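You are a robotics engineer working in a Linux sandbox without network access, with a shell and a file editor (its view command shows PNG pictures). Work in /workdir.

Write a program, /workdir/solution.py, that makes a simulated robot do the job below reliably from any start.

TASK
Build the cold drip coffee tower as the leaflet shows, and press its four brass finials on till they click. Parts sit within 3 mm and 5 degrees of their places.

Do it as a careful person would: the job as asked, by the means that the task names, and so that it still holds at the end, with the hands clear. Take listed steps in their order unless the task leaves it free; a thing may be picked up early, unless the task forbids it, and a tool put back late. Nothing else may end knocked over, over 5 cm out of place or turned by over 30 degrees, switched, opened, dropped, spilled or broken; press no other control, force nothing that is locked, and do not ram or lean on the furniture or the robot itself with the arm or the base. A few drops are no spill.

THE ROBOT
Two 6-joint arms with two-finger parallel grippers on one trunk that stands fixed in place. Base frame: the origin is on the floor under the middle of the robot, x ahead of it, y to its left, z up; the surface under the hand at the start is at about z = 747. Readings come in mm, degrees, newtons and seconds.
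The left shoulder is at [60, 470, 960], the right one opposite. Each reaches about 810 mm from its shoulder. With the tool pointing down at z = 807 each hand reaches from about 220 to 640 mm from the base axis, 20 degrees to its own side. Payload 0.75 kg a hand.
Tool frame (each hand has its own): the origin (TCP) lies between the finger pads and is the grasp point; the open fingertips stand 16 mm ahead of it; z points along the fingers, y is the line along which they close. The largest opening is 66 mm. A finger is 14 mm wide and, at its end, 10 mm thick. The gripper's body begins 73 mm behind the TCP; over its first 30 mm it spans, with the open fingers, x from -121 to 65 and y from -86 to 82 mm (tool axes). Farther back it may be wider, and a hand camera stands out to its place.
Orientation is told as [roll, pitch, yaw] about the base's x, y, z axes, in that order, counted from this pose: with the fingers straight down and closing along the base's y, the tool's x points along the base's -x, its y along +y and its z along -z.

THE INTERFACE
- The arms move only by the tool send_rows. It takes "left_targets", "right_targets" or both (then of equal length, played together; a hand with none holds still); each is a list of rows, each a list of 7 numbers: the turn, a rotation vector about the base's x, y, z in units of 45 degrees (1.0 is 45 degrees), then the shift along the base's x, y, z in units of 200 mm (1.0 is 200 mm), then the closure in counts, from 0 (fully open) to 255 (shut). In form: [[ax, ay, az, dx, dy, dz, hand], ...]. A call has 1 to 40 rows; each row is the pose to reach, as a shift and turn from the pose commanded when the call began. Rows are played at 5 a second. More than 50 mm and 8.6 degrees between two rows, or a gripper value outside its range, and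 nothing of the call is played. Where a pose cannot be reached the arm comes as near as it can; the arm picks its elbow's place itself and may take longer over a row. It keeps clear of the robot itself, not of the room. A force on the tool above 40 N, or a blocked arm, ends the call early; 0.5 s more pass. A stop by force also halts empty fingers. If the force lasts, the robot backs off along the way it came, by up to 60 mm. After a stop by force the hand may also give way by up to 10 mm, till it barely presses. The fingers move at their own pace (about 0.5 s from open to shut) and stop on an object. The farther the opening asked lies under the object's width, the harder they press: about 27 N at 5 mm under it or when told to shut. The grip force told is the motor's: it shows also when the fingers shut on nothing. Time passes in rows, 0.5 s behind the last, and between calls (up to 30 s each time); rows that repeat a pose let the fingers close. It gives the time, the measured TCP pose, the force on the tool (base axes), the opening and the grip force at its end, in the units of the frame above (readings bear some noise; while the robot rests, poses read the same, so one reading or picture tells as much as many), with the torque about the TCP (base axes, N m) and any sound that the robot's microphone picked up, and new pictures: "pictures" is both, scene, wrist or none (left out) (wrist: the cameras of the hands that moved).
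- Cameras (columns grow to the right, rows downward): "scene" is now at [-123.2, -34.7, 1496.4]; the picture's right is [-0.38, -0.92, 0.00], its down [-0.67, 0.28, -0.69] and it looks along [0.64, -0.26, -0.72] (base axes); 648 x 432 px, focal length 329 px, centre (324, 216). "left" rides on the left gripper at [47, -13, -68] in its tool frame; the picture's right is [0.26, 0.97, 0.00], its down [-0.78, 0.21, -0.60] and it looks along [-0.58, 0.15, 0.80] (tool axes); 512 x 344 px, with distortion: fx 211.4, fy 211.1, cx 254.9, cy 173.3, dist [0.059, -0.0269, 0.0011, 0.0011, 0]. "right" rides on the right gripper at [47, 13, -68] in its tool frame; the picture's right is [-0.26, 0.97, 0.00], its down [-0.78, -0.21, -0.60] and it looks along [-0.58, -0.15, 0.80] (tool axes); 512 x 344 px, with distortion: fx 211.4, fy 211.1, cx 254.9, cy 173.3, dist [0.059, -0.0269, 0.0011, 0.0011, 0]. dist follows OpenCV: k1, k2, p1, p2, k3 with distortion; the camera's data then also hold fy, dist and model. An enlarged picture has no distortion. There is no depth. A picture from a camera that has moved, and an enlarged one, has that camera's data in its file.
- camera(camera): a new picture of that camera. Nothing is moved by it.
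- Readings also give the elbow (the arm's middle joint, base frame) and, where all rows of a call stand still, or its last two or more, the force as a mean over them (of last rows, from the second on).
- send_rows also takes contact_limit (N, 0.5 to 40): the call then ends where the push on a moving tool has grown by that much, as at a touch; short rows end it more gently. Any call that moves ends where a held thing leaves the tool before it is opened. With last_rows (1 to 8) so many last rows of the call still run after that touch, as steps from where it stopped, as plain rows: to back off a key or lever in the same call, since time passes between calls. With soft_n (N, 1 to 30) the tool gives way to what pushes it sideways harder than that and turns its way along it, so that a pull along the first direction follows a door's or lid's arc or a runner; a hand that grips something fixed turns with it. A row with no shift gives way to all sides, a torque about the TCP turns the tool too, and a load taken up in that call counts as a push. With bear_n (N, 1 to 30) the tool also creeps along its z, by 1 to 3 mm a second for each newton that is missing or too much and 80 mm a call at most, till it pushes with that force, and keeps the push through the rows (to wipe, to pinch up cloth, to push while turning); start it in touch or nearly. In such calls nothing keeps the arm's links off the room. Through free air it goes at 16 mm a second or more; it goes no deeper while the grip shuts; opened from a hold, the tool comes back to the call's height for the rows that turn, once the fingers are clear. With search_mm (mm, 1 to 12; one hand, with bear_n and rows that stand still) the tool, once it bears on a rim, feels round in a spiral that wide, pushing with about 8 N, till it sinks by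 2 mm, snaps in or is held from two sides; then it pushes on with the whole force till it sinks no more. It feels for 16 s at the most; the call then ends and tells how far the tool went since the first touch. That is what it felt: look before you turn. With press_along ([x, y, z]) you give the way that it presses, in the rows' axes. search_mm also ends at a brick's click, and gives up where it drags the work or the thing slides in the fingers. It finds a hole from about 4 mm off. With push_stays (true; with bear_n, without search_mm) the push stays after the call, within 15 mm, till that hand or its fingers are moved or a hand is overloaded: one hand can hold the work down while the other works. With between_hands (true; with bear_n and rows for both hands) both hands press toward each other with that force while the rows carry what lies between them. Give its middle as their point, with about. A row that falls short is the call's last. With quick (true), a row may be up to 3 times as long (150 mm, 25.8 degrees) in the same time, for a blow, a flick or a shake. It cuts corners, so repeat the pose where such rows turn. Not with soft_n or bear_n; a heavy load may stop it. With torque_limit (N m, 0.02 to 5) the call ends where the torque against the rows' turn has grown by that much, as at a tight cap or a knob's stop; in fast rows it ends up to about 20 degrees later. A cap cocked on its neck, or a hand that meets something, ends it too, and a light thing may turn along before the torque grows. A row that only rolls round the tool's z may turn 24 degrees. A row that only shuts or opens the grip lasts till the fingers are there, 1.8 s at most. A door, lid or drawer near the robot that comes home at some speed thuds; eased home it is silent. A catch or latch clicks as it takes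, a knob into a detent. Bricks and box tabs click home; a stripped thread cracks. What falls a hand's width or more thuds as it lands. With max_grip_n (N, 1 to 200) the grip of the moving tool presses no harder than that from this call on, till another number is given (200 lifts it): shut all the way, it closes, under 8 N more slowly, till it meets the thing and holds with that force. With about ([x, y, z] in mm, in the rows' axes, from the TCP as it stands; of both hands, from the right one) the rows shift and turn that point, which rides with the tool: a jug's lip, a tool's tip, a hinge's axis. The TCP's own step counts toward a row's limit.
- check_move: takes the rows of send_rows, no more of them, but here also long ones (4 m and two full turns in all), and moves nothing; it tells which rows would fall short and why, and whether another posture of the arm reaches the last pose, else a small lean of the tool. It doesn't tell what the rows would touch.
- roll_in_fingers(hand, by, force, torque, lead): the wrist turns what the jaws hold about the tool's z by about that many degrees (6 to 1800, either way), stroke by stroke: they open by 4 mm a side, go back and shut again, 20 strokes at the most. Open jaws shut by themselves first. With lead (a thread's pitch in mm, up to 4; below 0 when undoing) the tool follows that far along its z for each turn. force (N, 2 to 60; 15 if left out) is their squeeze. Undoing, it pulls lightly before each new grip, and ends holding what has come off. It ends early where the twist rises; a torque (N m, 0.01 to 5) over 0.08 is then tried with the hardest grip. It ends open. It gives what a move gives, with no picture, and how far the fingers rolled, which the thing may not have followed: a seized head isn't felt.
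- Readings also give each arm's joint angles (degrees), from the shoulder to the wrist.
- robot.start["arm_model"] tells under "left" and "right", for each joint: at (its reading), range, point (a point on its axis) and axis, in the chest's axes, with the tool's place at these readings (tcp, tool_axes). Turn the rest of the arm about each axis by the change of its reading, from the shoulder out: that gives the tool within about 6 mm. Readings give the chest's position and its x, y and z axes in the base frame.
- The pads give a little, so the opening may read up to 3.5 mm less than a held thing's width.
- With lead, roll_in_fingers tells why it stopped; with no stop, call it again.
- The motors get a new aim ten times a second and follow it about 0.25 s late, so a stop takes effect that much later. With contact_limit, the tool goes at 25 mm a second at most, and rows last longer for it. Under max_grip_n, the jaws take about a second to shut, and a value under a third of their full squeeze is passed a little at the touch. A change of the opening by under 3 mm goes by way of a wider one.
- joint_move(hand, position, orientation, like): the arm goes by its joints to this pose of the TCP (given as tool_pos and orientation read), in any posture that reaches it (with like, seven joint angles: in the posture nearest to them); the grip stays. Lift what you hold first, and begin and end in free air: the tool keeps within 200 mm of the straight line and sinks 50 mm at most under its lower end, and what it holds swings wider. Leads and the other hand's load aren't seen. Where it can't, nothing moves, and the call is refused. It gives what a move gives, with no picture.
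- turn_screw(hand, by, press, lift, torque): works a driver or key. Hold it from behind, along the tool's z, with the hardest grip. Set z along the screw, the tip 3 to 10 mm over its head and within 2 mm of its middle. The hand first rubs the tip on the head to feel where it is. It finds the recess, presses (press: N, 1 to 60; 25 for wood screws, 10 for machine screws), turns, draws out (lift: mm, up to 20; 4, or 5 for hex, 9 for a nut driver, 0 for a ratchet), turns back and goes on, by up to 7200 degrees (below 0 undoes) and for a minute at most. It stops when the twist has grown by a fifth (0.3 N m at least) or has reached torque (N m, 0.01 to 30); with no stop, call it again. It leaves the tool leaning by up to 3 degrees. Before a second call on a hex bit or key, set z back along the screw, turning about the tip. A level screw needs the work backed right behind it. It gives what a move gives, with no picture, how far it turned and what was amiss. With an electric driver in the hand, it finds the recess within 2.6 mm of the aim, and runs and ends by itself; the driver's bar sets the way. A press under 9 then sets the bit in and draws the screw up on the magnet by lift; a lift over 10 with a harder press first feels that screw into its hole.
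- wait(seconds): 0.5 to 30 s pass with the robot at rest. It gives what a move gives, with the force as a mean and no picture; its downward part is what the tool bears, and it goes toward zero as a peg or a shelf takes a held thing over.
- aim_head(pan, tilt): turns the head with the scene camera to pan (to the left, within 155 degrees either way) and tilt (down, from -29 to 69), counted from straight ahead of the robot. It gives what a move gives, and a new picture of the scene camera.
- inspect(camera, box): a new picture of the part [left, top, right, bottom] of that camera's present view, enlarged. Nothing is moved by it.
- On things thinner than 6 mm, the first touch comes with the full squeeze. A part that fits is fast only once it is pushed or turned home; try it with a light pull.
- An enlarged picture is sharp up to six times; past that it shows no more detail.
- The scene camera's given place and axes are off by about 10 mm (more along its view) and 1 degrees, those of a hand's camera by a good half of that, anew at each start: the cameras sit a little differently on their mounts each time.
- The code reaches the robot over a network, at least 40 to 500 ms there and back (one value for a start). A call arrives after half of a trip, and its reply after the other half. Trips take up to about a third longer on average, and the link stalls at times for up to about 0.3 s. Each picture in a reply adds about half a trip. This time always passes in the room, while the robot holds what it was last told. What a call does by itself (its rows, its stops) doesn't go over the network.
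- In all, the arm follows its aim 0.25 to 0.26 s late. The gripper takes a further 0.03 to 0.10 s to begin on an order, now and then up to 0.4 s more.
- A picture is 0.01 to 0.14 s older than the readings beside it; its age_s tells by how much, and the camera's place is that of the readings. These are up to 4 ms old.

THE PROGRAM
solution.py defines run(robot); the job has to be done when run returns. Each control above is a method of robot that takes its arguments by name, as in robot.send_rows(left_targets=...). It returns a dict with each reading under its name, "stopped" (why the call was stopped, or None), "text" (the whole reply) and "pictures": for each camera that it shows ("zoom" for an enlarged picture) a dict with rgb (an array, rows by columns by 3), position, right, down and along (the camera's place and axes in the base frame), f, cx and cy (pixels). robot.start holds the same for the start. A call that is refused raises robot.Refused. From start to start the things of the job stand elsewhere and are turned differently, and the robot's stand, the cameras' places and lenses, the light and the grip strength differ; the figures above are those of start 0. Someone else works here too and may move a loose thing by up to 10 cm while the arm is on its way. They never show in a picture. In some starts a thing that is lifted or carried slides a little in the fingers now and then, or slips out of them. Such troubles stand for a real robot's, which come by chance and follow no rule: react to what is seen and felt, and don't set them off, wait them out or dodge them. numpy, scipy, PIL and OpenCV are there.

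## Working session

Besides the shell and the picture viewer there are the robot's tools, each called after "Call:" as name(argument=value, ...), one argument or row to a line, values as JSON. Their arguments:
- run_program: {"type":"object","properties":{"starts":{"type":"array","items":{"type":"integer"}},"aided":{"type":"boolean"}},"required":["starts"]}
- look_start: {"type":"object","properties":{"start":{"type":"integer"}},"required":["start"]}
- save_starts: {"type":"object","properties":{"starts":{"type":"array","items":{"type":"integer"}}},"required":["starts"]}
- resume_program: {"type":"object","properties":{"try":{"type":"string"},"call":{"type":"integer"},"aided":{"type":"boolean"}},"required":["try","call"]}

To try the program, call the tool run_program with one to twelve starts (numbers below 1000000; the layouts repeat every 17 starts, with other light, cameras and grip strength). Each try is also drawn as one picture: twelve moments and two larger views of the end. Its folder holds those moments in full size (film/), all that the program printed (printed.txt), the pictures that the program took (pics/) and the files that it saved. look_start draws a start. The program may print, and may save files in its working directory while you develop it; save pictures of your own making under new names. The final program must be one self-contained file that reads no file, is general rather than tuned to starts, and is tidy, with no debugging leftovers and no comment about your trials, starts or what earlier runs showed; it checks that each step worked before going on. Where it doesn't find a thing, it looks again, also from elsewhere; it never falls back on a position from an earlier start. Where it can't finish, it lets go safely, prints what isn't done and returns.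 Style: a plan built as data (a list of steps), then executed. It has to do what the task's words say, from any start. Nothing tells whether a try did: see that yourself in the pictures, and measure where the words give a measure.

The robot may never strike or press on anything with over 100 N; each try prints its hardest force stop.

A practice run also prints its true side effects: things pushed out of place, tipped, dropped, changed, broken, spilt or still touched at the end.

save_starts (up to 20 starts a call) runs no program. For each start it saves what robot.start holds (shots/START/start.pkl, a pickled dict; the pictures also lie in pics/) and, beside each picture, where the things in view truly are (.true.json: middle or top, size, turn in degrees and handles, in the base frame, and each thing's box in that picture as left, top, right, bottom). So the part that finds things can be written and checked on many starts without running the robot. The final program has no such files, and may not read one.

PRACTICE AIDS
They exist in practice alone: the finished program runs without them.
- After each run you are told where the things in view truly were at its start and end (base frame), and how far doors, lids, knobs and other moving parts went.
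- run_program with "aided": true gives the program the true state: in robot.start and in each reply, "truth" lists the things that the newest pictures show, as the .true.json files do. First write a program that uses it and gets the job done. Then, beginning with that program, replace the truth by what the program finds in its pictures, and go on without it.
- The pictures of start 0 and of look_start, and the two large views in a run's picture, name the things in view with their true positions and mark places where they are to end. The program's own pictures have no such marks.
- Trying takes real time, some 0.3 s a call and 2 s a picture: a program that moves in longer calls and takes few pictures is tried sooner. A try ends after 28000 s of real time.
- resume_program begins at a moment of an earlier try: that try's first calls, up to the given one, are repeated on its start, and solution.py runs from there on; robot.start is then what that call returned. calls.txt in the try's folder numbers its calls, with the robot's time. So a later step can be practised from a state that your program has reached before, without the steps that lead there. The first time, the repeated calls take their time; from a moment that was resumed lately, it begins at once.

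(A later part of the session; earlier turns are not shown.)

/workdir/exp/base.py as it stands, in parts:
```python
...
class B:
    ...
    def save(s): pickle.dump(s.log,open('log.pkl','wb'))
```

View /tmp/end.png

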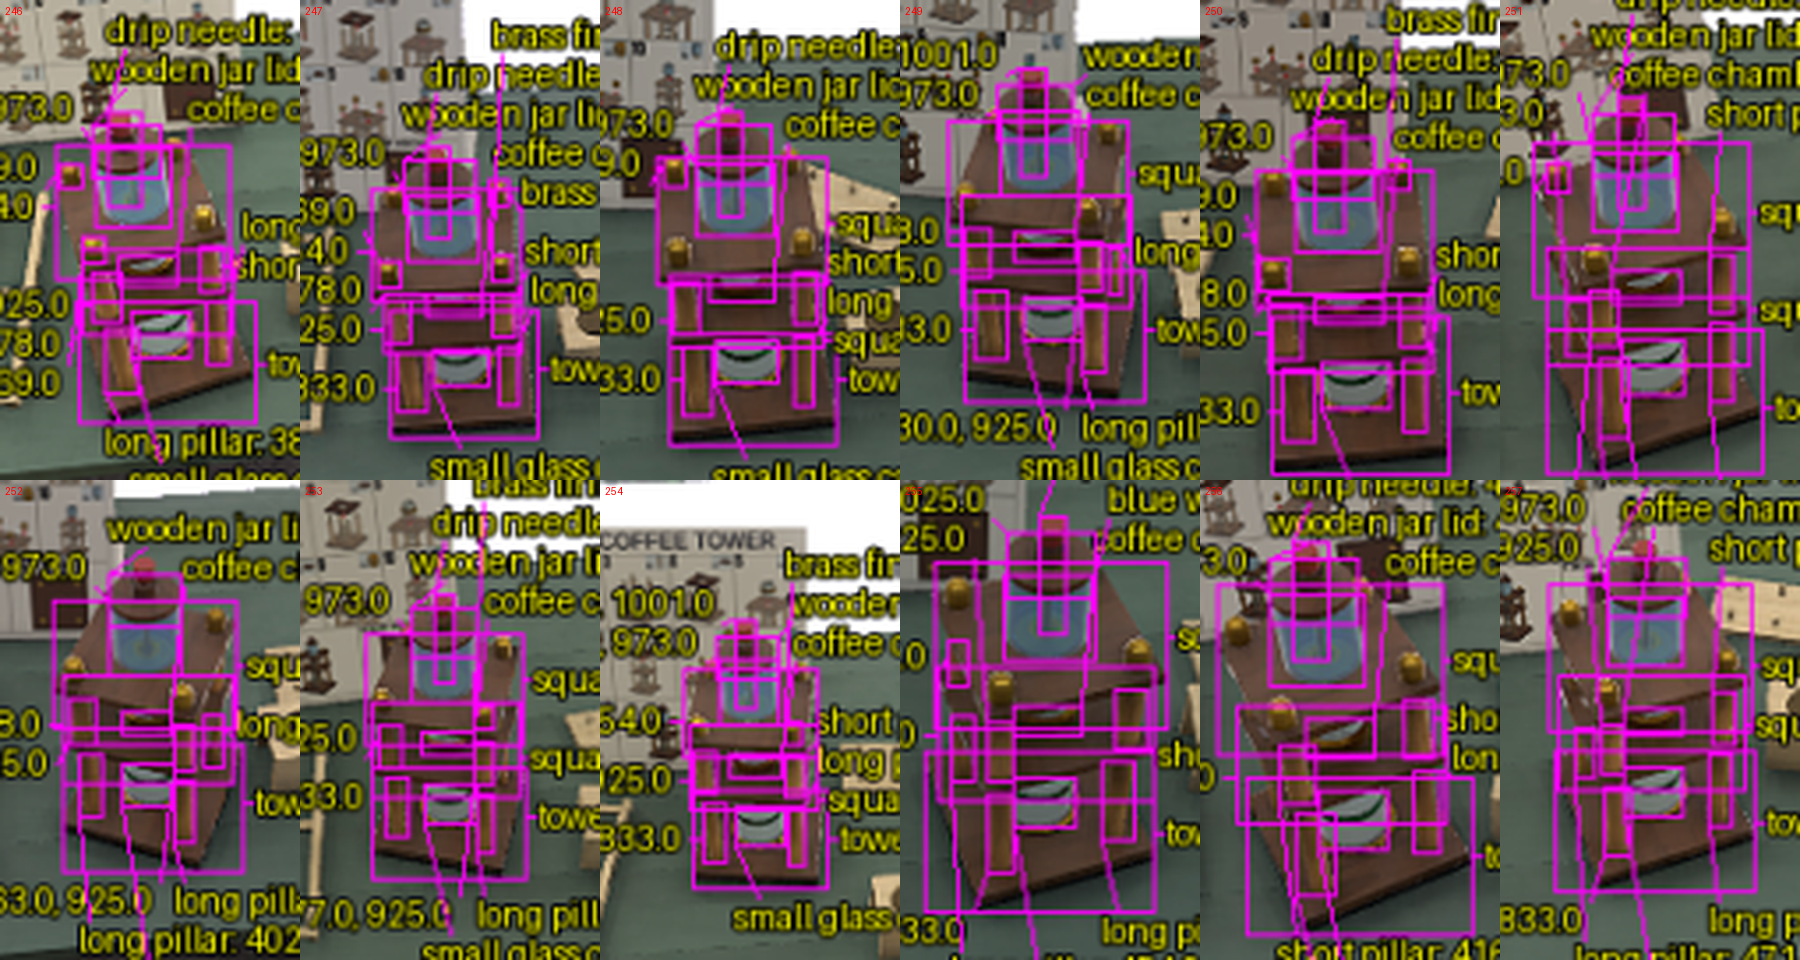

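Call:
run_program(
  starts=[258,259,260,261,262],
)

```text
start 258: the program ran to its end; ended at 1546 s after 857 calls; force stops 0; side effects: none; picture: runs/044_start258/film.png
truly, at the start (base frame, mm): tower base middle [430.0, -30.0, 765.0], turned -90.0 degrees; long pillar middle [743.0, -104.0, 823.0], turned -94.0 degrees; short pillar middle [692.0, -101.0, 799.0], turned -94.0 degrees; long pillar middle [740.0, -154.0, 823.0], turned -94.0 degrees; short pillar middle [688.0, -151.0, 799.0], turned -94.0 degrees; long pillar middle [737.0, -204.0, 823.0], turned -94.0 degrees; short pillar middle [685.0, -201.0, 799.0], turned -94.0 degrees; long pillar middle [734.0, -254.0, 823.0], turned -94.0 degrees; short pillar middle [682.0, -251.0, 799.0], turned -94.0 degrees; square wooden plate middle [374.0, 247.0, 766.0], turned -98.0 degrees; square wooden plate middle [532.0, 226.0, 766.0], turned -98.0 degrees; small glass carafe middle [349.0, -341.0, 779.0], turned -127.0 degrees; coffee chamber middle [302.0, 24.0, 784.0], turned -117.0 degrees; white filter middle [487.0, 105.0, 770.0], turned -2.0 degrees; blue water jar middle [510.0, -306.0, 819.0], turned -72.0 degrees; wooden jar lid middle [383.0, -174.0, 760.0], turned -93.0 degrees
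truly, at the end (base frame, mm): tower base middle [430.0, -30.0, 765.0], turned -90.0 degrees; long pillar middle [382.0, -78.0, 833.0], turned -71.0 degrees; short pillar middle [383.0, -78.0, 925.0], turned -142.0 degrees; long pillar middle [478.0, -78.0, 833.0], turned -12.0 degrees; short pillar middle [478.0, -78.0, 925.0], turned -81.0 degrees; long pillar middle [382.0, 18.0, 833.0], turned -120.0 degrees; short pillar middle [382.0, 18.0, 925.0], turned -70.0 degrees; long pillar middle [478.0, 18.0, 833.0], turned -69.0 degrees; short pillar middle [478.0, 18.0, 925.0], turned -58.0 degrees; square wooden plate middle [430.0, -30.0, 954.0], turned -180.0 degrees; square wooden plate middle [430.0, -29.0, 878.0], turned 180.0 degrees; small glass carafe middle [431.0, -29.0, 799.0], turned -127.0 degrees; coffee chamber middle [430.0, -29.0, 876.0], turned -97.0 degrees; white filter middle [430.0, -28.0, 884.0], turned -2.0 degrees; blue water jar middle [431.0, -30.0, 973.0], turned -41.0 degrees; wooden jar lid middle [431.0, -30.0, 1025.0], turned -64.0 degrees
The tower is built.

start 259: the program ran to its end; ended at 1339 s after 848 calls; force stops 0; side effects: none; picture: runs/044_start259/film.png
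truly, at the start (base frame, mm): tower base middle [488.0, 68.0, 765.0], turned -146.0 degrees; long pillar middle [664.0, -86.0, 823.0], turned -90.0 degrees; short pillar middle [612.0, -86.0, 799.0], turned -90.0 degrees; long pillar middle [664.0, -136.0, 823.0], turned -90.0 degrees; short pillar middle [612.0, -136.0, 799.0], turned -90.0 degrees; long pillar middle [664.0, -186.0, 823.0], turned -90.0 degrees; short pillar middle [612.0, -186.0, 799.0], turned -90.0 degrees; long pillar middle [664.0, -236.0, 823.0], turned -90.0 degrees; short pillar middle [612.0, -236.0, 799.0], turned -90.0 degrees; square wooden plate middle [367.0, 279.0, 766.0], turned -97.0 degrees; square wooden plate middle [526.0, 260.0, 766.0], turned -97.0 degrees; small glass carafe middle [353.0, -375.0, 779.0], turned -70.0 degrees; coffee chamber middle [611.0, -332.0, 784.0], turned 135.0 degrees; white filter middle [536.0, -102.0, 770.0], turned 108.0 degrees; blue water jar middle [417.0, -235.0, 819.0], turned -86.0 degrees; wooden jar lid middle [316.0, -86.0, 760.0], turned -27.0 degrees
truly, at the end (base frame, mm): tower base middle [488.0, 68.0, 765.0], turned -146.0 degrees; long pillar middle [501.0, 135.0, 833.0], turned -46.0 degrees; short pillar middle [476.0, 1.0, 925.0], turned -86.0 degrees; long pillar middle [476.0, 1.0, 833.0], turned -76.0 degrees; short pillar middle [421.0, 81.0, 925.0], turned -66.0 degrees; long pillar middle [421.0, 81.0, 833.0], turned -66.0 degrees; long pillar middle [554.0, 56.0, 833.0], turned -75.0 degrees; short pillar middle [501.0, 135.0, 925.0], turned -125.0 degrees; square wooden plate middle [488.0, 68.0, 878.0], turned -145.0 degrees; square wooden plate middle [488.0, 69.0, 954.0], turned -146.0 degrees; small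 glass carafe middle [489.0, 69.0, 799.0], turned -24.0 degrees; coffee chamber middle [488.0, 68.0, 876.0], turned 109.0 degrees; white filter middle [488.0, 69.0, 884.0], turned 111.0 degrees; blue water jar middle [487.0, 69.0, 973.0], turned -37.0 degrees; wooden jar lid middle [487.0, 69.0, 1025.0], turned 21.0 degrees; drip needle middle [487.0, 68.0, 1001.0], turned -56.0 degrees
Setback: the carafe is not where it was.
The tower is built.

start 260: the program ran to its end; ended at 1699 s after 840 calls; force stops 0; side effects: none; picture: runs/044_start260/film.png
truly, at the start (base frame, mm): tower base middle [424.0, 62.0, 765.0], turned 36.0 degrees; long pillar middle [635.0, -50.0, 823.0], turned -85.0 degrees; short pillar middle [583.0, -55.0, 799.0], turned -85.0 degrees; long pillar middle [639.0, -100.0, 823.0], turned -85.0 degrees; short pillar middle [588.0, -105.0, 799.0], turned -85.0 degrees; long pillar middle [644.0, -150.0, 823.0], turned -85.0 degrees; short pillar middle [592.0, -154.0, 799.0], turned -85.0 degrees; long pillar middle [649.0, -200.0, 823.0], turned -85.0 degrees; short pillar middle [597.0, -204.0, 799.0], turned -85.0 degrees; square wooden plate middle [408.0, 306.0, 766.0], turned -89.0 degrees; square wooden plate middle [568.0, 310.0, 766.0], turned -89.0 degrees; small glass carafe middle [311.0, -323.0, 779.0], turned 59.0 degrees; coffee chamber middle [555.0, -319.0, 784.0], turned -176.0 degrees; white filter middle [347.0, -242.0, 770.0], turned -97.0 degrees; blue water jar middle [444.0, -206.0, 819.0], turned -95.0 degrees; wooden jar lid middle [316.0, -139.0, 760.0], turned -97.0 degrees
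truly, at the end (base frame, mm): tower base middle [424.0, 62.0, 765.0], turned 36.0 degrees; long pillar middle [413.0, -4.0, 833.0], turned -56.0 degrees; short pillar middle [414.0, -4.0, 925.0], turned -65.0 degrees; long pillar middle [357.0, 73.0, 833.0], turned -64.0 degrees; short pillar middle [357.0, 74.0, 925.0], turned -54.0 degrees; long pillar middle [435.0, 130.0, 833.0], turned -52.0 degrees; short pillar middle [434.0, 130.0, 925.0], turned -111.0 degrees; square wooden plate middle [423.0, 63.0, 954.0], turned -144.0 degrees; square wooden plate middle [424.0, 63.0, 878.0], turned -144.0 degrees; small glass carafe middle [424.0, 63.0, 799.0], turned 136.0 degrees; coffee chamber middle [424.0, 63.0, 876.0], turned -139.0 degrees; blue water jar middle [424.0, 63.0, 973.0], turned -1.0 degrees; wooden jar lid middle [424.0, 63.0, 1025.0], turned -66.0 degrees; drip needle middle [424.0, 63.0, 1001.0], turned -76.0 degrees; brass finial middle [414.0, -4.0, 969.0], turned 174.0 degrees; brass finial middle [434.0, 130.0, 969.0], turned -83.0 degrees
The tower is built.

start 261: the program ran to its end; ended at 1339 s after 845 calls; force stops 0; side effects: none; picture: runs/044_start261/film.png
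truly, at the start (base frame, mm): tower base middle [459.0, 74.0, 765.0], turned -180.0 degrees; long pillar middle [657.0, -126.0, 823.0], turned -84.0 degrees; short pillar middle [605.0, -132.0, 799.0], turned -84.0 degrees; long pillar middle [662.0, -176.0, 823.0], turned -84.0 degrees; short pillar middle [611.0, -182.0, 799.0], turned -84.0 degrees; long pillar middle [668.0, -226.0, 823.0], turned -84.0 degrees; short pillar middle [616.0, -232.0, 799.0], turned -84.0 degrees; long pillar middle [674.0, -276.0, 823.0], turned -84.0 degrees; short pillar middle [622.0, -281.0, 799.0], turned -84.0 degrees; square wooden plate middle [440.0, 244.0, 766.0], turned -92.0 degrees; square wooden plate middle [600.0, 239.0, 766.0], turned -92.0 degrees; small glass carafe middle [400.0, -289.0, 779.0], turned 25.0 degrees; coffee chamber middle [305.0, -197.0, 784.0], turned 58.0 degrees; white filter middle [461.0, -404.0, 770.0], turned -95.0 degrees; blue water jar middle [509.0, -276.0, 819.0], turned -92.0 degrees; wooden jar lid middle [384.0, -441.0, 760.0], turned -4.0 degrees
truly, at the end (base frame, mm): tower base middle [459.0, 74.0, 765.0], turned -180.0 degrees; long pillar middle [411.0, 25.0, 833.0], turned -61.0 degrees; short pillar middle [411.0, 121.0, 925.0], turned 10.0 degrees; short pillar middle [411.0, 25.0, 925.0], turned -29.0 degrees; long pillar middle [411.0, 121.0, 833.0], turned -40.0 degrees; short pillar middle [507.0, 26.0, 925.0], turned -129.0 degrees; square wooden plate middle [459.0, 74.0, 954.0], turned -90.0 degrees; square wooden plate middle [459.0, 73.0, 878.0], turned -90.0 degrees; small glass carafe middle [460.0, 74.0, 799.0], turned 75.0 degrees; coffee chamber middle [460.0, 72.0, 876.0], turned 88.0 degrees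; white filter middle [460.0, 72.0, 884.0], turned -55.0 degrees; blue water jar middle [458.0, 73.0, 973.0], turned 1.0 degrees; wooden jar lid middle [459.0, 73.0, 1025.0], turned 26.0 degrees; drip needle middle [459.0, 73.0, 1001.0], turned -58.0 degrees; brass finial middle [411.0, 121.0, 969.0], turned 57.0 degrees; brass finial middle [507.0, 26.0, 969.0], turned -177.0 degrees
The tower is built.

start 262: the program ran to its end; ended at 1460 s after 849 calls; force stops 0; side effects: none; picture: runs/044_start262/film.png
truly, at the start (base frame, mm): tower base middle [431.0, -8.0, 765.0], turned 76.0 degrees; long pillar middle [635.0, -195.0, 823.0], turned -90.0 degrees; short pillar middle [583.0, -195.0, 799.0], turned -90.0 degrees; long pillar middle [635.0, -245.0, 823.0], turned -90.0 degrees; short pillar middle [583.0, -245.0, 799.0], turned -90.0 degrees; long pillar middle [635.0, -295.0, 823.0], turned -90.0 degrees; short pillar middle [583.0, -295.0, 799.0], turned -90.0 degrees; long pillar middle [635.0, -345.0, 823.0], turned -90.0 degrees; short pillar middle [583.0, -345.0, 799.0], turned -90.0 degrees; square wooden plate middle [408.0, 184.0, 766.0], turned -87.0 degrees; square wooden plate middle [568.0, 192.0, 766.0], turned -87.0 degrees; small glass carafe middle [380.0, -236.0, 779.0], turned 120.0 degrees; coffee chamber middle [465.0, -416.0, 784.0], turned 12.0 degrees; white filter middle [625.0, -64.0, 770.0], turned -2.0 degrees; blue water jar middle [505.0, -296.0, 819.0], turned -90.0 degrees; wooden jar lid middle [590.0, 15.0, 760.0], turned 91.0 degrees
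truly, at the end (base frame, mm): tower base middle [431.0, -8.0, 765.0], turned 76.0 degrees; long pillar middle [372.0, -42.0, 833.0], turned -66.0 degrees; short pillar middle [489.0, 27.0, 925.0], turned -14.0 degrees; long pillar middle [466.0, -66.0, 833.0], turned -83.0 degrees; short pillar middle [465.0, -66.0, 925.0], turned -4.0 degrees; long pillar middle [396.0, 51.0, 833.0], turned -73.0 degrees; short pillar middle [372.0, -42.0, 925.0], turned -54.0 degrees; short pillar middle [396.0, 51.0, 925.0], turned -123.0 degrees; square wooden plate middle [430.0, -8.0, 954.0], turned -14.0 degrees; square wooden plate middle [431.0, -8.0, 878.0], turned -104.0 degrees; small glass carafe middle [431.0, -7.0, 799.0], turned 105.0 degrees; coffee chamber middle [430.0, -7.0, 876.0], turned 47.0 degrees; white filter middle [429.0, -8.0, 884.0], turned 4.0 degrees; blue water jar middle [431.0, -7.0, 973.0], turned -65.0 degrees; wooden jar lid middle [432.0, -7.0, 1025.0], turned 78.0 degrees; drip needle middle [432.0, -7.0, 1001.0], turned -114.0 degrees
The tower is built.
```

```bash
cd /workdir; cmp solution.py final_043.py && cmp solution.py runs/044_start258/solution.py && echo same; python3 - <<'E'
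import glob
from PIL import Image, ImageDraw
M=Image.new('RGB',(5*400,3*268))
for i,s in enumerate(range(258,263)):
    fs=sorted(f for f in glob.glob(f'runs/044_start{s}/pics/*') if f.endswith(('.png','.jpg')))
    print(s,len(fs),[f.split('/')[-1] for f in fs[-3:]])
    for j,f in enumerate(fs[-3:]):
        c=Image.open(f).convert('RGB').resize((400,268),Image.LANCZOS)
        ImageDraw.Draw(c).text((5,5),str(s),fill='red')
        M.paste(c,(i*400,j*268))
M.save('/tmp/end.png')
E
```

```text
same
258 333 ['911_zoom.png', '912_zoom.png', '913_right.png']
259 341 ['900_zoom.png', '901_zoom.png', '902_right.png']
260 333 ['896_zoom.png', '897_zoom.png', '898_right.png']
261 333 ['898_zoom.png', '899_zoom.png', '900_right.png']
262 333 ['904_zoom.png', '905_zoom.png', '906_right.png']
```

View /tmp/end.png

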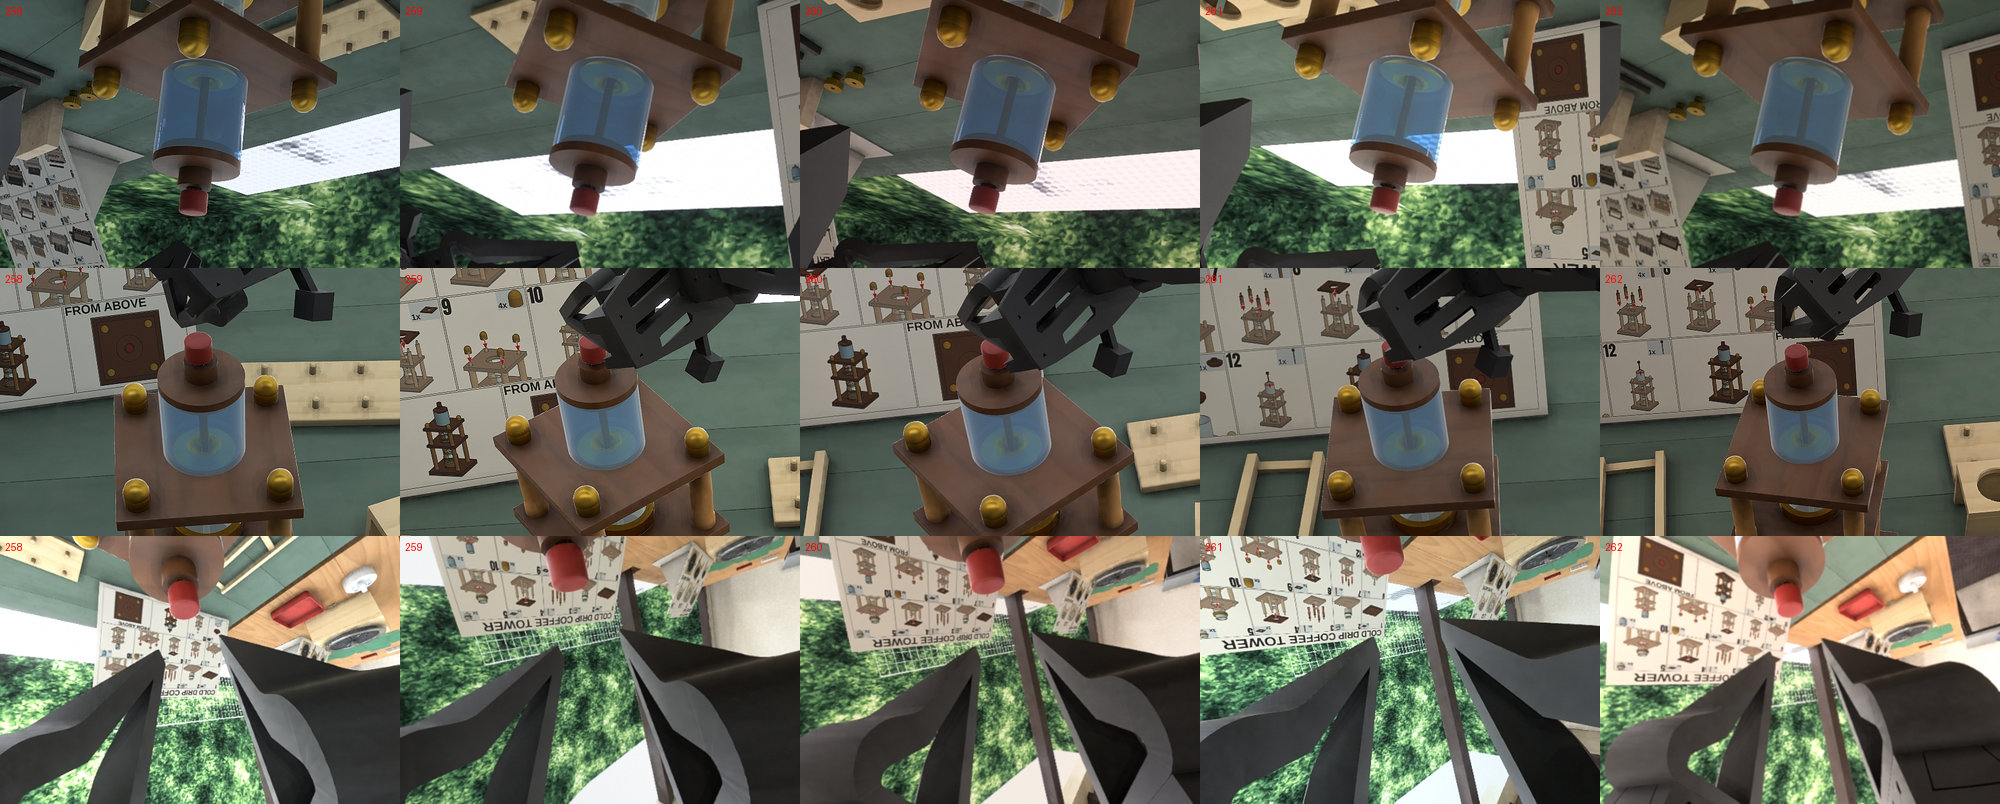

